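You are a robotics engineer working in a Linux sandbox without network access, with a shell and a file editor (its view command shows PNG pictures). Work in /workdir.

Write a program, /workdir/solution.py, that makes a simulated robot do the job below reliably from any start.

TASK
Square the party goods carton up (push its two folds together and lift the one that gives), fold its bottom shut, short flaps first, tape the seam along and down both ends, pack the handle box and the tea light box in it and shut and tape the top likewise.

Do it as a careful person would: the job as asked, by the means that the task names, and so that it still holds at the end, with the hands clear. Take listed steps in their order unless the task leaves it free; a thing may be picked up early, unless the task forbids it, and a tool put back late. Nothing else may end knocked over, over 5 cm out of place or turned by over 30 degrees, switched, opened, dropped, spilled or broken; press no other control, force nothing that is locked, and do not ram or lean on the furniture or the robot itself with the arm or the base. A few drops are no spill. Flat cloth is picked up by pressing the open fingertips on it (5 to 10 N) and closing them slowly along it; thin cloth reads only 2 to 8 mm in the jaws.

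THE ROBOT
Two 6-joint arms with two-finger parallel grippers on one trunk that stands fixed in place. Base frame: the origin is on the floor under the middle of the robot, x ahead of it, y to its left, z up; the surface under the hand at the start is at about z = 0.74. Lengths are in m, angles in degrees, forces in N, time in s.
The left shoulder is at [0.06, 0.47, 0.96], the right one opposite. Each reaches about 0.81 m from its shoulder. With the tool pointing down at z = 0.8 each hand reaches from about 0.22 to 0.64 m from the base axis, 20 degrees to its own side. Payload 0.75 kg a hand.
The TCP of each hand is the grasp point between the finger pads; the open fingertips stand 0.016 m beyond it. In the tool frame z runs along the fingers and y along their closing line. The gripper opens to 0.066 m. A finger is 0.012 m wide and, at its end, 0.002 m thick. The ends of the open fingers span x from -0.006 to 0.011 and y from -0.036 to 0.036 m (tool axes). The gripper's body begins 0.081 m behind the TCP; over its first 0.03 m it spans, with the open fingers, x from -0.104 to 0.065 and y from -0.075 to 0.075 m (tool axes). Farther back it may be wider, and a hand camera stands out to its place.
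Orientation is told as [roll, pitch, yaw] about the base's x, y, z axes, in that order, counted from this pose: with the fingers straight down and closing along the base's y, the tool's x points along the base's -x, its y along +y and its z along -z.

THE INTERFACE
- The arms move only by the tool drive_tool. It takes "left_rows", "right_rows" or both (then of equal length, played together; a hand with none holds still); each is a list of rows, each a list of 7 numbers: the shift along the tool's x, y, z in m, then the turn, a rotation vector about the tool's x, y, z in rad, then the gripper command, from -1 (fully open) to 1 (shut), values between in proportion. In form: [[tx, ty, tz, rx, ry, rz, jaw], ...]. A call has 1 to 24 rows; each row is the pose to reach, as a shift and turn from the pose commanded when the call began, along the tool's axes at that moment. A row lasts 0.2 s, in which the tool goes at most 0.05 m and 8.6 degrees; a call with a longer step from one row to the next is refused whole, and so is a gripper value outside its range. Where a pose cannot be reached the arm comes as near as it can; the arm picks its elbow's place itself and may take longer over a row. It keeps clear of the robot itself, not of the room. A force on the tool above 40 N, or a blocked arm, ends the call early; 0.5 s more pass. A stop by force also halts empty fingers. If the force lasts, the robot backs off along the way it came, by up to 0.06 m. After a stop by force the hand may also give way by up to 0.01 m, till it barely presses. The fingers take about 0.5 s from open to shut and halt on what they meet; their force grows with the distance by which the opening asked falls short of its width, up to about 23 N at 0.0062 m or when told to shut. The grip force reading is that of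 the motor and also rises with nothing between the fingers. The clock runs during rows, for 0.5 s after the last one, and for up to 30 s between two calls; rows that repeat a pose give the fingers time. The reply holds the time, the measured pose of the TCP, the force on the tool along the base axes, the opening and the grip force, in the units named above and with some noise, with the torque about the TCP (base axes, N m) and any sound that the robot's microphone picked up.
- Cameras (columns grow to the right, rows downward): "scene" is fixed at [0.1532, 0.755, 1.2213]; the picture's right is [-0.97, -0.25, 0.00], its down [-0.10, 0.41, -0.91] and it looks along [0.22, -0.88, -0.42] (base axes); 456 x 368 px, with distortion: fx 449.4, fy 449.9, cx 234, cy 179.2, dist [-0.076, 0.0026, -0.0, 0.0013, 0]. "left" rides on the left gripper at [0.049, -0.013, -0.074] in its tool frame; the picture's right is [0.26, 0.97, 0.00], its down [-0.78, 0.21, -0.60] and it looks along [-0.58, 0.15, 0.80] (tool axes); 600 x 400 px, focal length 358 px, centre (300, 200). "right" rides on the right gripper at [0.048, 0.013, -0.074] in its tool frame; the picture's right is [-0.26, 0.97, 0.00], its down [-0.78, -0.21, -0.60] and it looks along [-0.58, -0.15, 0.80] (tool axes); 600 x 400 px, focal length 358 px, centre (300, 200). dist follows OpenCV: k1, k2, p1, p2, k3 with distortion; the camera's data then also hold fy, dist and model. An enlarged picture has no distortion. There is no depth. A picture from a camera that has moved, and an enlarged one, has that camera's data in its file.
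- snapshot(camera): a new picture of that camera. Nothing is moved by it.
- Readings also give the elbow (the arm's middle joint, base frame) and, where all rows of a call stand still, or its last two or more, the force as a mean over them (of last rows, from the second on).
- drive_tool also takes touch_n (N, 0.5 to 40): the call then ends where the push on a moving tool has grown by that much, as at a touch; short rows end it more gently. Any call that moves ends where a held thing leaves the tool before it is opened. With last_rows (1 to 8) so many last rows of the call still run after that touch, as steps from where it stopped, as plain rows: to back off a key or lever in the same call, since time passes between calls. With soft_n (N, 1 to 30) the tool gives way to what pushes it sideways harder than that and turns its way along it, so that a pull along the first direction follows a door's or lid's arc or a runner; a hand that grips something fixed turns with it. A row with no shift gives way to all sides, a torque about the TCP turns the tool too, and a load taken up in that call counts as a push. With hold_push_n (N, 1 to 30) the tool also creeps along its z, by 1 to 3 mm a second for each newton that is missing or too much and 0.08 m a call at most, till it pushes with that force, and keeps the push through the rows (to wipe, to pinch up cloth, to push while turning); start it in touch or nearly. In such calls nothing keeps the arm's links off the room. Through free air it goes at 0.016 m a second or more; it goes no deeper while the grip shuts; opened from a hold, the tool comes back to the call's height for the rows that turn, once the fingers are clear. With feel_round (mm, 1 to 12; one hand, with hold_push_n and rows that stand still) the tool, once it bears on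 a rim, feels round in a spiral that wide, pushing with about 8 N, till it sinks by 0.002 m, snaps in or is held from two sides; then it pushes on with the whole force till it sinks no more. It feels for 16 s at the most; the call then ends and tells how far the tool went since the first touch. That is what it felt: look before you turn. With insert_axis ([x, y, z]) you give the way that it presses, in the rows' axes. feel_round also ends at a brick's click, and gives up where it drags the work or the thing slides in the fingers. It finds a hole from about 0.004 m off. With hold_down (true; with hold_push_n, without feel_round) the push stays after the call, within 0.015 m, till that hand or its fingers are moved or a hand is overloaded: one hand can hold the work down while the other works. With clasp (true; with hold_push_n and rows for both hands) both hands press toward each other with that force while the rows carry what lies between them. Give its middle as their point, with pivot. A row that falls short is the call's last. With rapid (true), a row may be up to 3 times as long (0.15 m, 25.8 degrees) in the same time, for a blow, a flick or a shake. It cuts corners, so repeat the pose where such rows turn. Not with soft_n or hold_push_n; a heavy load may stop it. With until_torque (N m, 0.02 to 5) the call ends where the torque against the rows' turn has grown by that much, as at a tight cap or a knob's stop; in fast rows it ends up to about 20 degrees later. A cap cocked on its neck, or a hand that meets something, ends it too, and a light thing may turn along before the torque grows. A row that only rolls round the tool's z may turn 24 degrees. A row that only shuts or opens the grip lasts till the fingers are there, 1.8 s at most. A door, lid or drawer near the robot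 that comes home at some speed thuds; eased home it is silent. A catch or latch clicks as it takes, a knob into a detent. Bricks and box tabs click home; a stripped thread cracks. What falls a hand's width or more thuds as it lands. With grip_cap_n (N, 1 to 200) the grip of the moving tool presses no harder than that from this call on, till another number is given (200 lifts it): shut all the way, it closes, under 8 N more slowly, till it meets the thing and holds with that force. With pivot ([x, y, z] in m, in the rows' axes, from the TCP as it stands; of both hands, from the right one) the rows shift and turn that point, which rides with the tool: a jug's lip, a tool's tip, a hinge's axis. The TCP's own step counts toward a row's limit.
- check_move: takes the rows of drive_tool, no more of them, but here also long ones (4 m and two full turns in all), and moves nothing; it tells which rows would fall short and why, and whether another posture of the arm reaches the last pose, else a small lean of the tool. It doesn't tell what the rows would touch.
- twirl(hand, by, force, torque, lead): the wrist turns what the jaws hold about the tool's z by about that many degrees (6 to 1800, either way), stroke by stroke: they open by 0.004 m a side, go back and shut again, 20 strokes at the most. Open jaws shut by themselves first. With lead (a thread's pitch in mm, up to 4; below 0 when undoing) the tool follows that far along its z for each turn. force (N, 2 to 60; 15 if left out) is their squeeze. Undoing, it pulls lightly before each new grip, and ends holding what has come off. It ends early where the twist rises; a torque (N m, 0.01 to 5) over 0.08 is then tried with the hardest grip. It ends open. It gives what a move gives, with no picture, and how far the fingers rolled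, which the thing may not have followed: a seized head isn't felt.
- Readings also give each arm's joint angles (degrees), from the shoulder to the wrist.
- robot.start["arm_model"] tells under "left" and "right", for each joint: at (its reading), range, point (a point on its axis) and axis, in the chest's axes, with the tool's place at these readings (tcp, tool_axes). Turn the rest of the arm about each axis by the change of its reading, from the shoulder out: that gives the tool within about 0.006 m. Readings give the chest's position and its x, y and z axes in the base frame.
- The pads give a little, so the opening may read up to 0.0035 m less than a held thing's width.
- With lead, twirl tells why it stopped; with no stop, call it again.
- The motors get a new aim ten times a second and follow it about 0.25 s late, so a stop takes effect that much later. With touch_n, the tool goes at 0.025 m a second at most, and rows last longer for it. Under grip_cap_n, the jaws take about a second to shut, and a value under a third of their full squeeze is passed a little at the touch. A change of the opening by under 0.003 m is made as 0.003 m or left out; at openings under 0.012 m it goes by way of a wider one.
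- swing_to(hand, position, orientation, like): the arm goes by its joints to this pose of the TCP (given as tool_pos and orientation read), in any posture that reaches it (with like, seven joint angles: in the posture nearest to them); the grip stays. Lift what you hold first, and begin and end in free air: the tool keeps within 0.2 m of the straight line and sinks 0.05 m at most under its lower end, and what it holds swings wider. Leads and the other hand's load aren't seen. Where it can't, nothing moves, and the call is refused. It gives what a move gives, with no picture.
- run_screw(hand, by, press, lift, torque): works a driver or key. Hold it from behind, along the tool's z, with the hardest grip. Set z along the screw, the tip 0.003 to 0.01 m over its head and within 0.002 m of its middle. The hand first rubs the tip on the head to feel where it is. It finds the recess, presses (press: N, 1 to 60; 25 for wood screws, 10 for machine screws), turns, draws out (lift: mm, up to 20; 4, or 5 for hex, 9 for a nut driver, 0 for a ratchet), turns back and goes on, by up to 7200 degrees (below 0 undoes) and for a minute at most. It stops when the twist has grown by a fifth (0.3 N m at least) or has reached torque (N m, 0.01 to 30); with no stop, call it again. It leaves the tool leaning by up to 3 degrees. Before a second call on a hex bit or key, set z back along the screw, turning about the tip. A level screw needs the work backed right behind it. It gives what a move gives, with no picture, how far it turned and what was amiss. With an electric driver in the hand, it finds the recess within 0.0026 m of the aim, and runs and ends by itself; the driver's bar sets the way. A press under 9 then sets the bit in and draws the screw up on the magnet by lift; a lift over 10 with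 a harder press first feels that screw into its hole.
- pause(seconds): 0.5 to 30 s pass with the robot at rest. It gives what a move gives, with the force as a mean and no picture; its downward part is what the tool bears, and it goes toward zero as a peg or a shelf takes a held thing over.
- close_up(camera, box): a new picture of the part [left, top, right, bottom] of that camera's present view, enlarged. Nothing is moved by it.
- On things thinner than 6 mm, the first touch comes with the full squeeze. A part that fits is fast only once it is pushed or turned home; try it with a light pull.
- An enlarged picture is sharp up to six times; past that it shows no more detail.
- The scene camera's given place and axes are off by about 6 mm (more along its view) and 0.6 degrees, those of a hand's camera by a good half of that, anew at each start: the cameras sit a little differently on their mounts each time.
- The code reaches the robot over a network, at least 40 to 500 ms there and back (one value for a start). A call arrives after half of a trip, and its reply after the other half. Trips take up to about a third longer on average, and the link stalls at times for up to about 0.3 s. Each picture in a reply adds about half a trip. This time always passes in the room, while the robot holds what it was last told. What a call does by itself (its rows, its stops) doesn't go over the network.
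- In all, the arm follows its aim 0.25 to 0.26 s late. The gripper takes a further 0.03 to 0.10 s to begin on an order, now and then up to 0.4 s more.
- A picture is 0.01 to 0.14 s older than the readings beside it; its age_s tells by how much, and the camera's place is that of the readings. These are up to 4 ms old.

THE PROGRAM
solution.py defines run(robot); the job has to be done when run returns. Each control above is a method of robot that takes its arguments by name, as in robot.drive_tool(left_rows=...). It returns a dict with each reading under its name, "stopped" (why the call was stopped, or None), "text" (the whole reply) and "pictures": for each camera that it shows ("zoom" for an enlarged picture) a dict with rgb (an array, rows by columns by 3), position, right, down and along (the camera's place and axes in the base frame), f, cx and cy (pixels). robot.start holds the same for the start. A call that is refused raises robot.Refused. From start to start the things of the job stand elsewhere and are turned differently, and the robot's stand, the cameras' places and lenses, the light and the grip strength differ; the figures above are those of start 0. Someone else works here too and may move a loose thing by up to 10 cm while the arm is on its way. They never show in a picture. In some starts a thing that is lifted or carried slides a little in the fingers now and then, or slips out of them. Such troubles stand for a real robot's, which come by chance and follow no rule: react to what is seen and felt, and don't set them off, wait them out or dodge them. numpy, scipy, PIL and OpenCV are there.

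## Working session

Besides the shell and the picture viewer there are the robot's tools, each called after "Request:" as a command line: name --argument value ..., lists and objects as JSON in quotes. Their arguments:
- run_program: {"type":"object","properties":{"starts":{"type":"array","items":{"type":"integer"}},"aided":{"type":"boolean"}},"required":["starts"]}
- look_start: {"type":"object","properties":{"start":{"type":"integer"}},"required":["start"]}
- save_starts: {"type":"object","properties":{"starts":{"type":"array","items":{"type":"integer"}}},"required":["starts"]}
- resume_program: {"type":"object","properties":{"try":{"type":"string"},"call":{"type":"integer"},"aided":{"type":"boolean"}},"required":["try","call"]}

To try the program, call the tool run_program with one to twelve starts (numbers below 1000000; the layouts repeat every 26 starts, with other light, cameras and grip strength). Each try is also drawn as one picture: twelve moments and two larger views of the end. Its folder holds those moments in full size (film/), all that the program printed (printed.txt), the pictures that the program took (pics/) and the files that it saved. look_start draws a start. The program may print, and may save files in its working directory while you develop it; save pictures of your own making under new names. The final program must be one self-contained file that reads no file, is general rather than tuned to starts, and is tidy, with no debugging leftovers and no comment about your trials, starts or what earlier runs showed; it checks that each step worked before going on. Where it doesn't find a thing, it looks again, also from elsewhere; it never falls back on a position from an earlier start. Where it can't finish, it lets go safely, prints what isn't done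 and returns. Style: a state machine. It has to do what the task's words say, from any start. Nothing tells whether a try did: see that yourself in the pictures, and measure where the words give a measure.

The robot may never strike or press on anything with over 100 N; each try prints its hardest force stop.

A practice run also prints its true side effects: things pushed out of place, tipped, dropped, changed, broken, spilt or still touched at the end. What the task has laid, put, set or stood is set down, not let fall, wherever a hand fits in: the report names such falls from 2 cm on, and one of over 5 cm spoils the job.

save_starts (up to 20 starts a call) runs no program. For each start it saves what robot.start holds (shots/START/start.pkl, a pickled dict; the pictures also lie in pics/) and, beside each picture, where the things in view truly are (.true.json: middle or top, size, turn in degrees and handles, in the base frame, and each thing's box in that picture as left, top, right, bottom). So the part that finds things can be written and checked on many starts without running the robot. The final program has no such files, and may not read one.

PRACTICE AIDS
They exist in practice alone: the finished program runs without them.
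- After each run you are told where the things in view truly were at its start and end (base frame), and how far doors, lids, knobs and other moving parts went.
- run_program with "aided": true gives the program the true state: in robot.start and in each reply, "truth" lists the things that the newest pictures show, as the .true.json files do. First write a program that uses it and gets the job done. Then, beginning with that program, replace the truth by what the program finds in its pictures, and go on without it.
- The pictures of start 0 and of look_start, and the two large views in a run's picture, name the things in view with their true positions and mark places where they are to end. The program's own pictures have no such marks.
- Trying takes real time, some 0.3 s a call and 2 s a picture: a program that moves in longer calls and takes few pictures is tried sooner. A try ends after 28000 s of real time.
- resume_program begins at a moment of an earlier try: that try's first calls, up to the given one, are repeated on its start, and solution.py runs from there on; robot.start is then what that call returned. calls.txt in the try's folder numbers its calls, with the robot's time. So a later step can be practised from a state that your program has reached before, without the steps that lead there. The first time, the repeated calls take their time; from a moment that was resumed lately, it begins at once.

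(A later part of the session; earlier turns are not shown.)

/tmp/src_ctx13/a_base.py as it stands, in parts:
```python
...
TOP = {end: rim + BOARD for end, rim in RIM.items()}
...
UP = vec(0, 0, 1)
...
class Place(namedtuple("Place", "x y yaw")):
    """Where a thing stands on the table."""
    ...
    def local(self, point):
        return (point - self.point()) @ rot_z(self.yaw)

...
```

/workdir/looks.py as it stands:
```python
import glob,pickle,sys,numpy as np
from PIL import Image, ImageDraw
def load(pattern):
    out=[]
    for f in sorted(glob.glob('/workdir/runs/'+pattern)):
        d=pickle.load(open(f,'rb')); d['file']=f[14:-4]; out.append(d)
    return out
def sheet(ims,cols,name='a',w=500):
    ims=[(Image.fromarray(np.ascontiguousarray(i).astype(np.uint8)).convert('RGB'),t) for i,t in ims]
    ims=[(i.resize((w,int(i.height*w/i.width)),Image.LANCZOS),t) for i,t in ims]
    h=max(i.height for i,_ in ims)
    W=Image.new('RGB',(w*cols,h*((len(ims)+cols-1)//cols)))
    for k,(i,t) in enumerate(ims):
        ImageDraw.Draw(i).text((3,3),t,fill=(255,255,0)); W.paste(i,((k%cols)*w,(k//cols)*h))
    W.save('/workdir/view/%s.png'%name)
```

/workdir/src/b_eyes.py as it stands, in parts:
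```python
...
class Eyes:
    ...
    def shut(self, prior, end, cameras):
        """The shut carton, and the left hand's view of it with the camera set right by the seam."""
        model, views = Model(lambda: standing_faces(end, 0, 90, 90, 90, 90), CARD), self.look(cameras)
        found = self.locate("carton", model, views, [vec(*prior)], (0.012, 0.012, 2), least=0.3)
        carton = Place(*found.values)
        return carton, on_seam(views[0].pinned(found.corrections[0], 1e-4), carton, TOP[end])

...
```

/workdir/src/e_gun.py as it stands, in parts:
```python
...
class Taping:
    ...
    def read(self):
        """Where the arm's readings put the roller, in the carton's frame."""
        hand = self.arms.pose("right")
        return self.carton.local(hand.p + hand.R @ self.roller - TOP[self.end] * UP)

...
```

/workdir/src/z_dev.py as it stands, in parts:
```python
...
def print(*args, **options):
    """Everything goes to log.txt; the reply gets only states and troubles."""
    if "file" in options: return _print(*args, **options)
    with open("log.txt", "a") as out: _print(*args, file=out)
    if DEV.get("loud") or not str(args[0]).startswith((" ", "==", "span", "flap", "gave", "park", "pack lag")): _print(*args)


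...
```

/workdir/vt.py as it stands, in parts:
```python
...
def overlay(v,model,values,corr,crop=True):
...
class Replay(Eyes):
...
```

View /workdir/view/a.png

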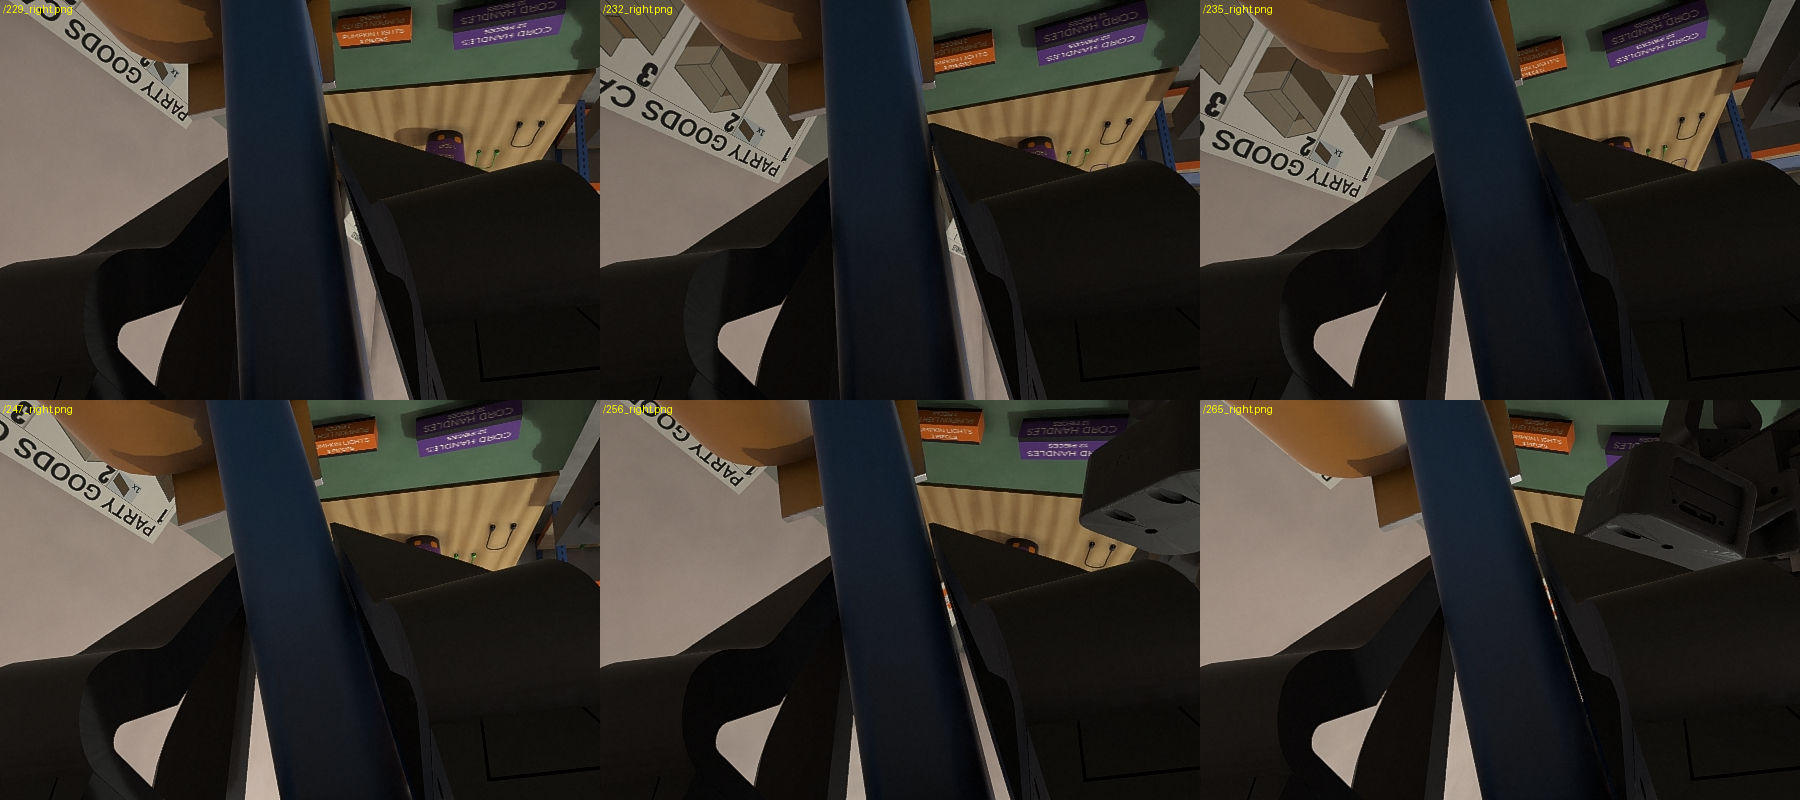

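```bash
cd /workdir; cut -c1-100 runs/118_start7/tape.txt | sed -n 1,45p; grep -n "roller\|tape\|gun" runs/118_start7/log.txt | cut -c1-170 | sed -n 1,40p
```

```text
[191] (-166 12 11) side -2 read (-163 3 13) est (-163 3)  T-0.07 w22.0 
[192] (-156 -54 3) side -2 read (-154 1 -48) est (-154 1)  T-0.10 w22.0 
[193] (-102 -54 -5) side -15 read (-124 1 -51) est (-124 1)  T0.97 w23.1  rip
[194] (-102 -38 -3) side -16 read (-124 -0 -45) est (-124 -0)  T0.66 w23.1 
[195] (-99 -22 0) side -16 read (-125 -1 -29) est (-125 -1)  T0.66 w23.1  rip
[196] (-97 -9 3) side -15 read (-125 1 -12) est (-125 1)  T0.78 w23.1  rip
[197] (-95 2 6) side -16 read (-113 -7 5) est (-113 -7)  T0.37 w23.1  rip
[198] (-89 2 6) side -11 read (-104 -4 7) est (-104 -4)  T0.42 w23.1 
[199] (-83 2 6) side -8 read (-89 -7 8) est (-89 -7)  T-0.04 w22.0  rip
[200] (-75 2 6) side -2 read (-80 -2 8) est (-80 -2)  T-0.06 w21.8 
[201] (-67 2 6) side -0 read (-71 -1 8) est (-71 -1)  T-0.11 w21.8 
[202] (-110 14 12) side -2 read (-103 2 13) est (-103 2)  T-0.33 w21.8 
[203] (-96 4 16) side -5 read (-103 -3 11) est (-103 -3)  T0.02 w21.8  rip
[204] (-80 -10 17) side -5 read (-92 -7 9) est (-92 -7)  T0.37 w22.0 
[205] (-80 -17 17) side 1 read (-88 -7 7) est (-88 -7)  T0.42 w22.2 
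[206] (-80 -23 17) side 6 read (-88 -3 3) est (-88 -3)  T0.45 w22.9 
[207] (-80 -28 17) side 9 read (-90 -1 2) est (-90 -1)  T0.70 w23.1 
[208] (-63 -31 18) side 10 read (-87 5 1) est (-87 5)  T1.10 w23.3 
[209] (-46 -29 19) side 6 read (-67 2 -0) est (-67 2)  T0.98 w23.8 
[213] (-28 -31 22) side 5 read (-49 1 -3) est (-62 13)  T0.99 w24.2 
[215] (-28 -30 22) side -7 read (-45 -9 -5) est (-66 15)  T0.89 w24.9 
[217] (-28 -30 22) side -19 read (-42 -20 -8) est (-70 16)  T0.79 w25.3 
[219] (-28 -32 22) side -31 read (-39 -31 -12) est (-73 14)  T0.58 w25.5 
[221] (-28 -35 22) side -42 read (-38 -42 -17) est (-73 3)  T0.48 w26.0 
[223] (-10 -44 27) side -45 read (-22 -45 -31) est (-62 0)  T0.45 w26.4 
[225] (8 -53 32) side -45 read (-2 -46 -38) est (-44 -1)  T0.39 w26.4 
[227] (8 -53 32) side -44 read (-2 -46 -38) est (-32 -1)  T0.44 w26.4 
[229] (8 -53 32) side -43 read (-2 -46 -38) est (-32 -1)  T0.47 w26.4 
[231] (26 -57 37) side -42 read (17 -44 -40) est (-12 1)  T0.15 w26.6 
[233] (26 -57 37) side -43 read (17 -44 -40) est (-9 1)  T0.24 w26.4 
[235] (26 -57 37) side -44 read (17 -44 -40) est (-8 1)  T0.22 w26.4 
[237] (26 -57 37) side -45 read (17 -44 -41) est (-9 1)  T0.36 w26.4 
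[239] (26 -57 37) side -46 read (17 -44 -42) est (-9 1)  T0.43 w26.4 
[241] (44 -61 42) side -46 read (37 -47 -44) est (13 -2)  T0.17 w26.4  snap
[243] (44 -61 42) side -44 read (37 -46 -45) est (16 -1)  T0.22 w26.4 
[245] (44 -61 42) side -44 read (37 -46 -45) est (19 -1)  T0.33 w26.4 
[247] (44 -61 42) side -43 read (36 -45 -45) est (15 -0)  T0.33 w26.4 
[249] (44 -61 42) side -43 read (36 -45 -45) est (13 -0)  T0.33 w26.4 
[251] (62 -65 47) side -43 read (53 -43 -48) est (30 2)  T0.25 w26.4 
[253] (62 -65 47) side -45 read (52 -43 -49) est (35 2)  T0.37 w26.4 
[255] (62 -65 47) side -46 read (52 -43 -49) est (36 2)  T0.44 w26.4 
[257] (62 -65 47) side -47 read (53 -44 -49) est (36 1)  T0.45 w26.4 
[259] (62 -65 47) side -48 read (53 -45 -49) est (38 0)  T0.45 w26.4 
[264] (80 -69 51) side -48 read (70 -45 -53) est (55 0)  T0.35 w26.4 
[265] (80 -69 51) side -48 read (70 -45 -53) est (55 0)  T0.41 w26.4 
2:   [3] gun (475 -528 -3.2)err(-0 5 -0.2) sup 0.87
42:== [160] bottom take_gun t=273
43:   [163] gun (471 -514 -3.2) sup 0.92
44:   [170] gun_below (483 -541 -3.9)err(8 -8 -0.9) sup 0.95
45:   [173] gun_below (482 -539 -4.0)err(7 -5 -1.0) sup 0.94
46:== [183] bottom tape_far_end t=322
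48:   [187] roller (355 -153 167.8)err(-5 0 -1.2) at (-156 52 977) hand (145 32 180) err (-13 4 1) sup 0.89 0.93
50:   [190] roller (354 -155 167.8)err(-6 -1 -1.2) at (-164 -3 961) hand (143 32 180) err (-15 3 -1) sup 0.90 0.91
51:== [209] bottom tape_seam t=354
53:   [212] roller_on_top (-79 31) sup 0.58
55:   [214] roller_on_top (-70 39) true (-70 25) sup 0.59
57:   [216] roller_on_top (-73 39) true (-68 22) sup 0.54
59:   [218] roller_on_top (-76 39) true (-71 19) sup 0.58
61:   [220] roller_on_top (-74 39) true (-69 17) sup 0.56
63:   [222] roller_on_top (-78 41) true (-71 17) sup 0.60
65:   [224] roller_on_top (-65 58) true (-58 34) sup 0.54
67:   [226] roller_on_top (-33 61) true (-34 43) sup 0.54
69:   [228] roller_on_top (-32 61) true (-33 44) sup 0.55
71:   [230] roller_on_top (-31 61) true (-33 45) sup 0.54
73:   [232] roller_on_top (-9 63) true (-12 50) sup 0.60
75:   [234] roller_on_top (-8 64) true (-11 49) sup 0.61
77:   [236] roller_on_top (-9 64) true (-11 49) sup 0.56
79:   [238] roller_on_top (-9 63) true (-12 48) sup 0.54
81:   [240] roller_on_top (-7 64) true (-13 48) sup 0.51
83:   [242] roller_on_top (16 63) true (11 45) sup 0.58
85:   [244] roller_on_top (19 63) true (11 47) sup 0.61
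87:   [246] roller_on_top (16 64) true (11 47) sup 0.56
89:   [248] roller_on_top (13 65) true (11 48) sup 0.63
91:   [250] roller_on_top (13 65) true (11 48) sup 0.62
93:   [252] roller_on_top (36 65) true (30 48) sup 0.65
95:   [254] roller_on_top (36 66) true (31 49) sup 0.63
97:   [256] roller_on_top (35 64) true (30 50) sup 0.65
99:   [258] roller_on_top (37 66) true (32 49) sup 0.64
101:   [260] roller_on_top (38 64) true (32 48) sup 0.66
102:== [278] bottom tape_near_end t=425
103:   !! ('the roller does not meet the near wall',) [('tape_near_end', 1885), ('wall', 1550), ('down_near_wall', 1616)]
104:tape_near_end: the roller does not meet the near wall
110:== [365] bottom tape_far_end t=541
112:   [369] roller (357 -147 168.2)err(-5 1 -0.8) at (-169 7 962) hand (160 31 174) err (-24 10 -3) sup 0.82 0.80
114:   [372] roller (356 -149 168.1) at (-154 -1 949) hand (168 44 177) sup 0.80 0.72
```

```bash
cd /workdir; python3 -c "
from looks import *
ims=[]
for c in (190,212,214,220,226,242):
    for d in load('118_start7/look_%03d_*.pkl'%c):
        ims.append((d['pictures']['left']['rgb'],d['file']))
        t=d['truth']; print(c,[(k,v.get('centre'),v.get('yaw'),v.get('now')) for k,v in t.items() if k in d['fresh'] and k in('carton','carton back wall','blue tape gun')], t['blue tape gun'].get('handles'))
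sheet(ims,3,w=600)"; grep -n "^\[2\(09\|1[0-3]\)\]" runs/118_start7/trace.txt
```

```text
190 [('carton', [0.339, -0.238, 0.886], -11.0, None), ('carton back wall', [0.38, -0.069, 0.886], None, 92.3), ('blue tape gun', [0.508, -0.187, 1.112], 0.0, None)] [[0.462, -0.184, 1.195]]
212 [('carton back wall', [0.381, -0.067, 0.886], None, 92.3), ('blue tape gun', [0.392, -0.179, 1.103], -12.0, None)] [[0.322, -0.167, 1.167]]
214 [('carton', [0.34, -0.234, 0.886], -11.0, None), ('carton back wall', [0.381, -0.065, 0.886], None, 92.3), ('blue tape gun', [0.369, -0.174, 1.1], -14.0, None)] [[0.295, -0.16, 1.158]]
220 [('carton', [0.341, -0.232, 0.886], -11.0, None), ('carton back wall', [0.382, -0.063, 0.886], None, 92.3), ('blue tape gun', [0.371, -0.148, 1.097], -24.0, None)] [[0.298, -0.124, 1.153]]
226 [('carton', [0.341, -0.232, 0.886], -11.0, None), ('carton back wall', [0.382, -0.063, 0.886], None, 92.3), ('blue tape gun', [0.313, -0.132, 1.074], -35.0, None)] [[0.235, -0.089, 1.108]]
242 [('carton', [0.341, -0.231, 0.886], -11.0, None), ('carton back wall', [0.382, -0.062, 0.886], None, 92.3), ('blue tape gun', [0.252, -0.121, 1.059], -34.0, None)] [[0.17, -0.076, 1.079]]
162:[209] over_far_edge:1575 r (338 -151 1150) d(2 -2 15) F(4 2 10) w24   
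163:[210] lift_left:1185 l (309 79 1017) d(-2 -1 -3) F(4 -9 2) w66   
164:[211] watch_from_left:1191 l (412 22 1144) d(-1 2 -2) F(-8 5 -5) w66   
165:[213] roll_to:1586 r (308 -142 1142) d(2 -1 13) F(3 4 10) w24   
```

View /workdir/view/a.png

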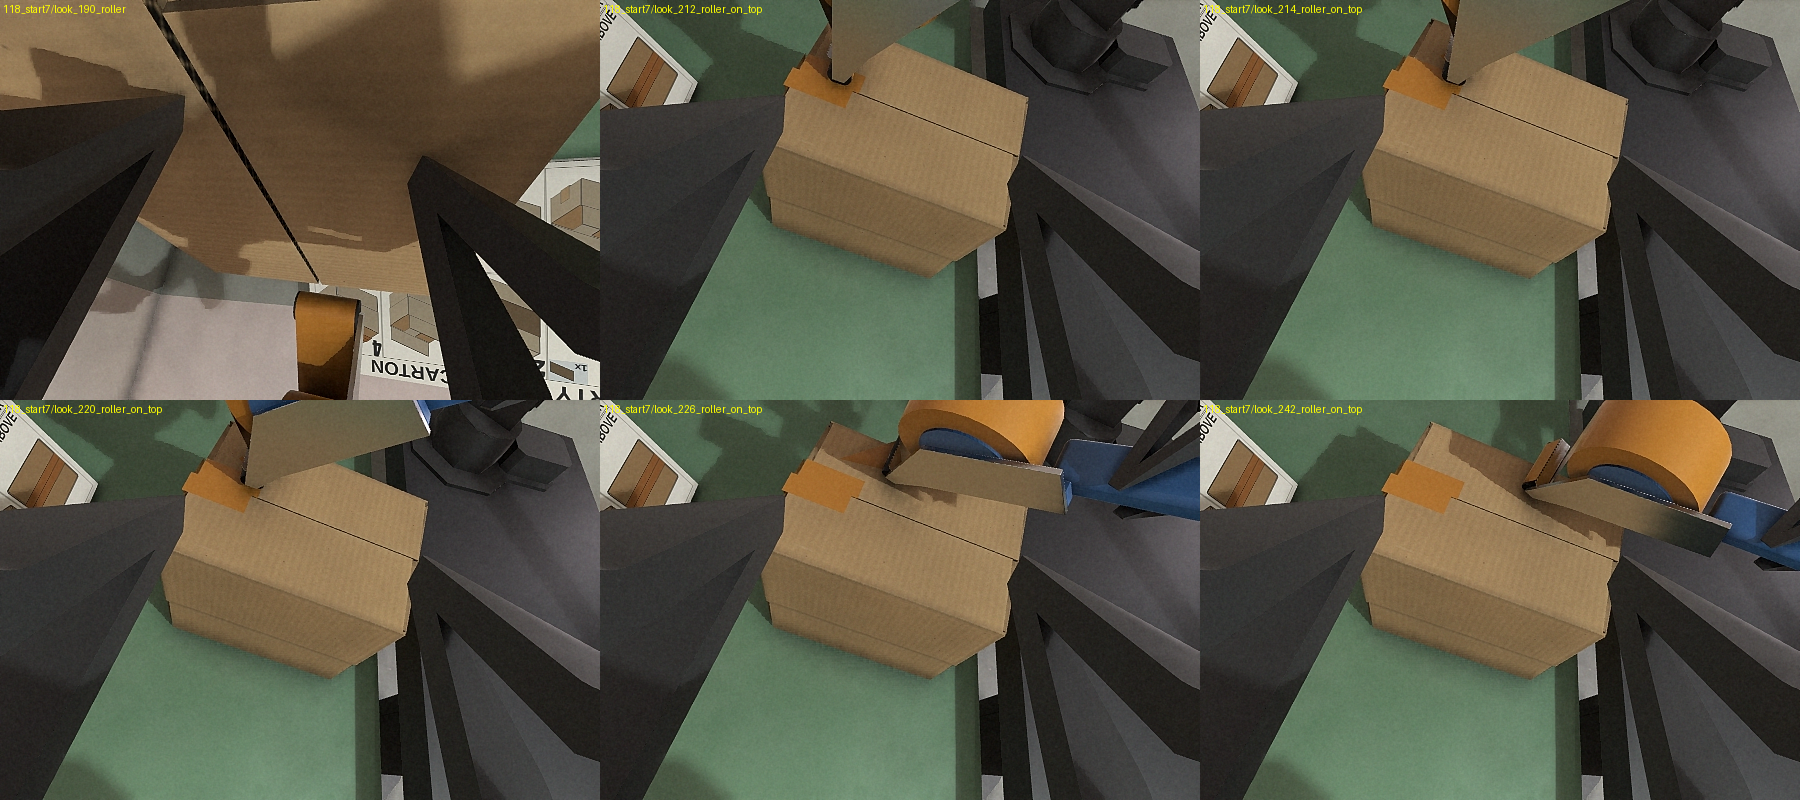

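```bash
cd /workdir; cat > /tmp/q.py <<'EOF'
exec(open('/workdir/vt.py').read())
import io,contextlib
ims=[];seen=set()
for d in load('11[038]_start*/look_*_roller.pkl'):
    key=(d['file'].split('/')[0],d['args'][1])
    if key in seen: continue
    seen.add(key)
    r=Replay(d); prior=Place(*d['args'][0][2]); end=d['args'][1]
    try:
        with contextlib.redirect_stdout(io.StringIO()): r.shut(prior,end,('left','scene'))
    except Unseen as e: pass
    m,V,s,f=r.last[0]; v=V[0]
    print(d['file'],end,'sup %.2f'%f.support,'rot(cam)',np.degrees(f.corrections[0,:3]@v.axes).round(1),'sh',(f.corrections[0,3:6]*1e3).round(0),'cam',(prior.local(v.position-TOP[end]*UP)*1e3).round(0), 'dC',((f.values-s)*(1e3,1e3,1)).round(0))
    im=overlay(v,m,f.values,f.corrections[0],crop=False)
    ims.append((im,d['file']))
sheet(ims[-16:],4,w=450)
EOF
python3 /tmp/q.py
```

```text
113_start0/look_209_roller bottom sup 0.76 rot(cam) [ 1.3  0.1 -0.9] sh [0. 3. 4.] cam [166. -11.  55.] dC [-2.  6.  0.]
113_start14/look_221_roller bottom sup 0.90 rot(cam) [ 1.4  3.1 -1.7] sh [ 4.  4. -1.] cam [157. -13.  54.] dC [-4. -7. -0.]
113_start14/look_491_roller top sup 0.92 rot(cam) [-0.7  5.8 -1.8] sh [-1.  2. -0.] cam [149.  -3.  50.] dC [ 3. -6. -0.]
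113_start19/look_153_roller bottom sup 0.87 rot(cam) [ 3.4  0.3 -3.1] sh [-0.  1. -4.] cam [154. -17.  67.] dC [ 3. -4. -0.]
113_start19/look_455_roller top sup 0.86 rot(cam) [ 4.1  4.2 -0.5] sh [-1.  1.  4.] cam [156. -11.  62.] dC [ 6. -5.  0.]
118_start1/look_218_roller bottom sup 0.84 rot(cam) [-2.9 -4.5 -2.8] sh [-2. -3.  8.] cam [163. -23.  47.] dC [ 0.  5. -0.]
118_start13/look_208_roller bottom sup 0.75 rot(cam) [-3.6 -2.5  1. ] sh [ 1. -1.  4.] cam [164. -19.  55.] dC [-3.  1. -1.]
118_start2/look_229_roller bottom sup 0.86 rot(cam) [ 0.2 -1.2  3.1] sh [ 3.  2. -3.] cam [162. -16.  60.] dC [-3. -6.  0.]
118_start21/look_243_roller bottom sup 0.85 rot(cam) [-2.7  0.1 -0.2] sh [ 3. -0. -4.] cam [158. -38.  62.] dC [-5. -2.  0.]
118_start22/look_238_roller bottom sup 0.50 rot(cam) [-0.8 -0.1 -7.4] sh [-2.  4. -4.] cam [156. -42.  54.] dC [ 23. -11.   2.]
118_start7/look_187_roller bottom sup 0.89 rot(cam) [ 2.2  2.6 -3.1] sh [-1.  3.  1.] cam [149. -37.  57.] dC [ 2. -4. -0.]
```

View /workdir/view/a.png

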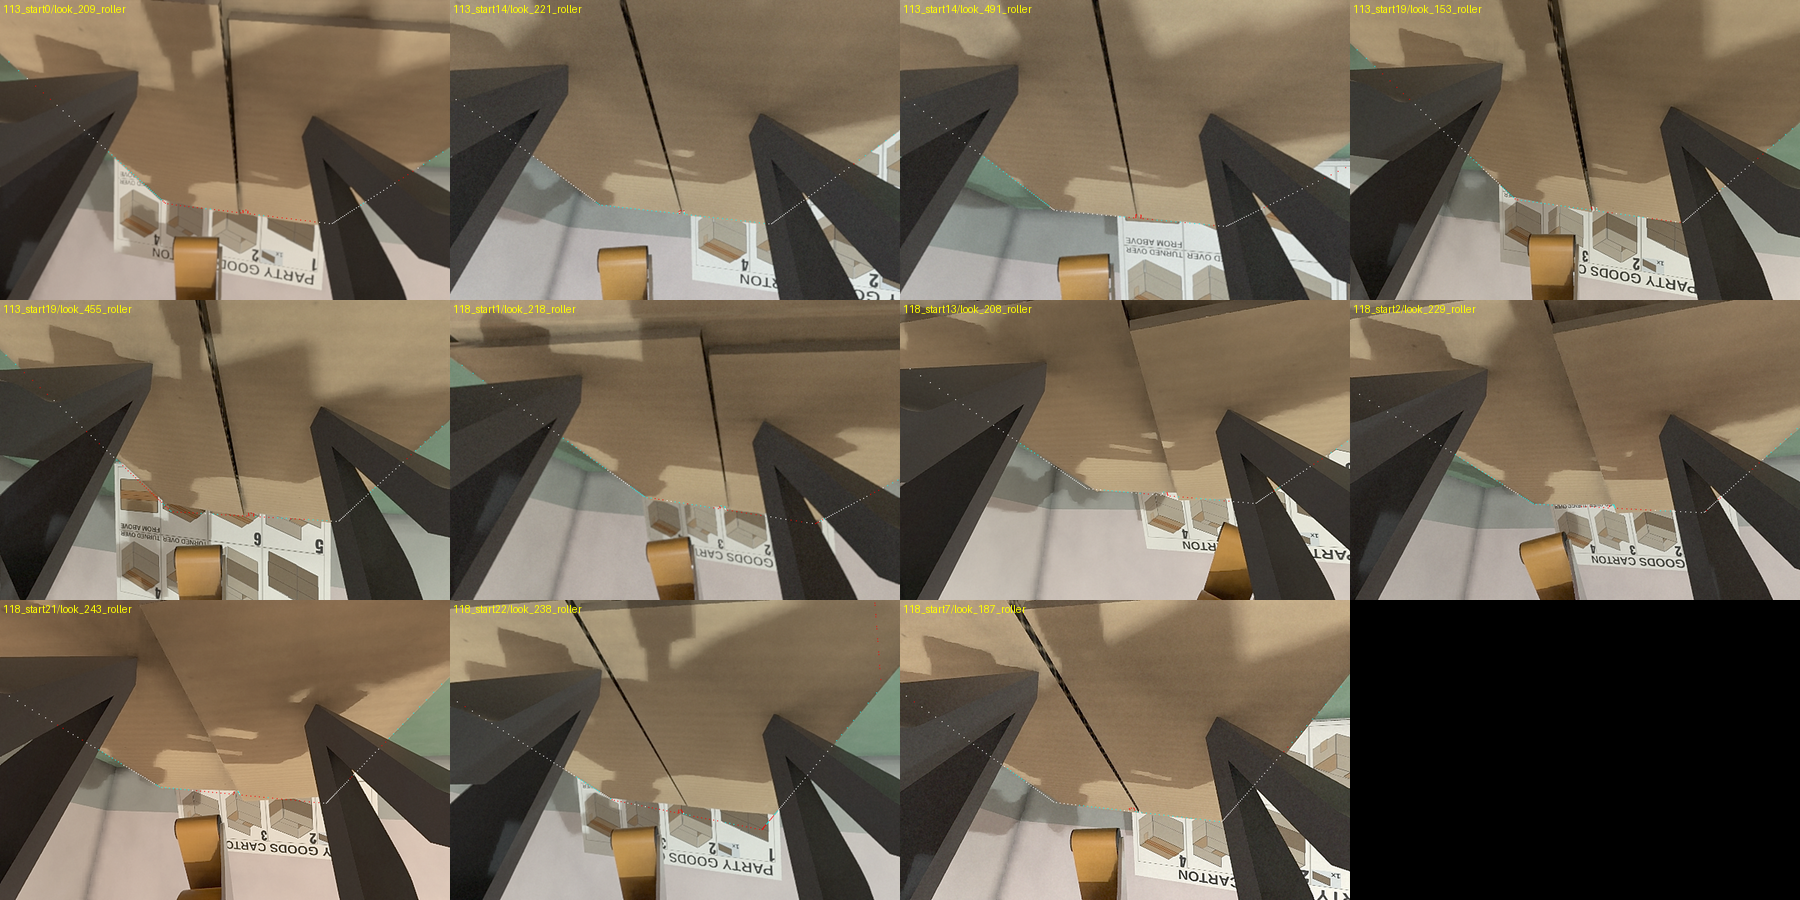

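```bash
cd /workdir; for f in runs/113_start{0,14,19} runs/118_start{1,2,7,13,21,22}; do echo $f; grep -B2 -A1 "fold_long_flaps t" $f/log.txt | grep standing | cut -c1-130; done 2>&1 | head -50; grep "shut_long\|hold_seam" runs/118_start21/trace.txt | head -12
```

```text
runs/113_start0
   [169] standing (377 -127 168.5)err(5 -1 -0.5) skew -3 short [95. 95.] long [ 0. -2.] | lbf=98 lw=88 sup 0.78
   [187] standing (380 -136 163.2)err(4 -3 -1.8) skew -1 short [71. 88.] long [92. 93.] | bbf=90 btf=-3 fbf=88 ftf=6 lbf=92 lw=88 
runs/113_start14
   [167] standing (372 -136 166.8)err(6 0 0.8) skew -3 short [ 77. 119.] long [ 2. -0.] | lbf=94 rbf=94 sup 0.81
   [181] standing (369 -133 168.2)err(3 6 1.2) skew 0 short [87. 91.] long [51. 48.] | bbf=47 fbf=47 lbf=93 lw=90 rbf=93 sup 0.65 
   [453] standing (405 -112 165.5)err(7 4 1.5) skew 0 short [95. 96.] long [4. 2.] | ltf=88 rtf=93 sup 0.90
   [469] standing (404 -94 164.5)err(3 7 0.5) skew 2 short [88. 87.] long [95. 89.] | btf=90 fbf=90 ftf=90 lbf=90 ltf=91 lw=88 rtf
runs/113_start19
   [113] standing (375 -135 169.7)err(10 -0 -0.3) skew -3 short [80. 93.] long [ 1. -1.] | lbf=93 rbf=94 sup 0.85
   [130] standing (364 -140 167.2)err(-2 -2 0.2) skew -1 short [86. 87.] long [92. 94.] | bbf=90 btf=-2 fbf=88 ftf=10 lbf=91 lw=88
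   [416] standing (385 -103 168.1)err(10 4 0.1) skew 2 short [94. 96.] long [ 3. -2.] | ltf=89 rtf=91 sup 0.94
   [433] standing (379 -95 168.5)err(-1 5 0.5) skew 2 short [88. 86.] long [97. 89.] | bbf=90 btf=90 fbf=90 ftf=88 lbf=90 ltf=90 l
runs/118_start1
   [185] standing (371 -120 164.0)err(1 7 0.0) skew -3 short [ 89. 104.] long [30. 31.] | bbf=29 fbf=28 lbf=97 lw=88 rbf=98 sup 0.
   [197] standing (377 -123 164.4)err(1 -0 -0.6) skew -2 short [87. 81.] long [89. 96.] | bbf=90 btf=2 fbf=90 lbf=92 lw=88 rbf=92 
runs/118_start2
   [194] standing (367 -106 162.7)err(-1 2 0.7) skew -2 short [ 77. 105.] long [17. 36.] | bbf=33 fbf=15 lbf=94 lw=88 sup 0.80 0.8
   [208] standing (376 -103 163.3)err(-2 -2 0.3) skew -2 short [103.  72.] long [91. 95.] | bbf=85 btf=-3 fbf=90 ftf=4 lbf=94 lw=8
runs/118_start7
   [146] standing (369 -138 166.1)err(6 1 -0.9) skew -2 short [87. 97.] long [32. 17.] | bbf=16 fbf=31 lbf=90 lw=88 rbf=91 sup 0.8
   [160] standing (353 -149 167.9)err(-7 4 -1.1) skew -1 short [88. 87.] long [92. 92.] | bbf=90 btf=-5 fbf=90 ftf=7 lbf=90 lw=88 
runs/118_start13
   [175] standing (369 -124 165.5)err(4 2 -0.5) skew -3 short [90. 86.] long [27. 32.] | bbf=33 fbf=26 lbf=94 lw=88 rbf=90 sup 0.8
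   [187] standing (376 -131 165.4)err(6 -3 -1.6) skew -2 short [93. 88.] long [91. 96.] | bbf=86 fbf=90 lbf=94 lw=88 rbf=91 sup 0.
runs/118_start21
   [209] standing (365 -146 169.6)err(5 -2 0.6) skew -2 short [76. 99.] long [31. 16.] | bbf=17 fbf=30 lbf=93 lw=88 rbf=90 sup 0.8
   [221] standing (362 -165 170.0)err(2 -6 -0.0) skew -2 short [95. 76.] long [91. 94.] | bbf=84 fbf=90 lbf=93 lw=88 rbf=91 sup 0.
runs/118_start22
   [201] standing (361 -144 167.4)err(3 -3 -1.6) skew -3 short [92. 93.] long [28. 20.] | bbf=14 fbf=30 lbf=93 lw=88 rbf=91 sup 0.
   [214] standing (353 -166 168.0)err(-3 0 -1.0) skew -0 short [87. 86.] long [93. 94.] | bbf=90 btf=-9 fbf=90 ftf=10 lbf=93 lw=89
[210] shut_long_flaps:1157 l (381 -47 1073) d(-2 0 5) F(1 -0 2) w66 r (374 -251 1073) d(-2 -1 5) F(1 -0 3) w66   
[211] shut_long_flaps:1158 l (384 -52 1021) d(2 1 6) F(2 -2 4) w66 r (377 -245 1021) d(-1 -1 6) F(1 -2 3) w66   
[212] shut_long_flaps:1159 l (381 -118 966) d(12 -4 47) F(2 1 19) w66 r (389 -177 950) d(3 4 14) F(2 -0 12) w66   
[213] shut_long_flaps:1162 l (379 -81 1032) d(1 -2 -13) F(11 -12 2) w66   
[214] hold_seam:1175 l (298 -82 1050) d(-0 0 1) F(0 -1 0) w66   
[215] hold_seam:1176 l (297 -93 1016) d(1 -1 7) F(1 -2 4) w66   
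[216] hold_seam:1178 l (290 -130 966) d(1 2 9) F(-3 14 2) w66   
[217] hold_seam:1180 l (288 -134 956) d(2 -6 34) F(-3 10 15) w66   
[218] shut_long_flaps:1165 r (368 -300 1069) d(0 -0 -2) F(7 1 2) w66   
[321] hold_seam:1903 r (333 -360 1189) d(-4 -3 -6) F(-5 -0 -11) w22   
[326] hold_seam:1175 l (319 -6 1054) d(-1 2 5) F(0 -1 5) w66   
[327] hold_seam:1176 l (315 -15 1016) d(-0 1 6) F(0 -1 4) w66   
```

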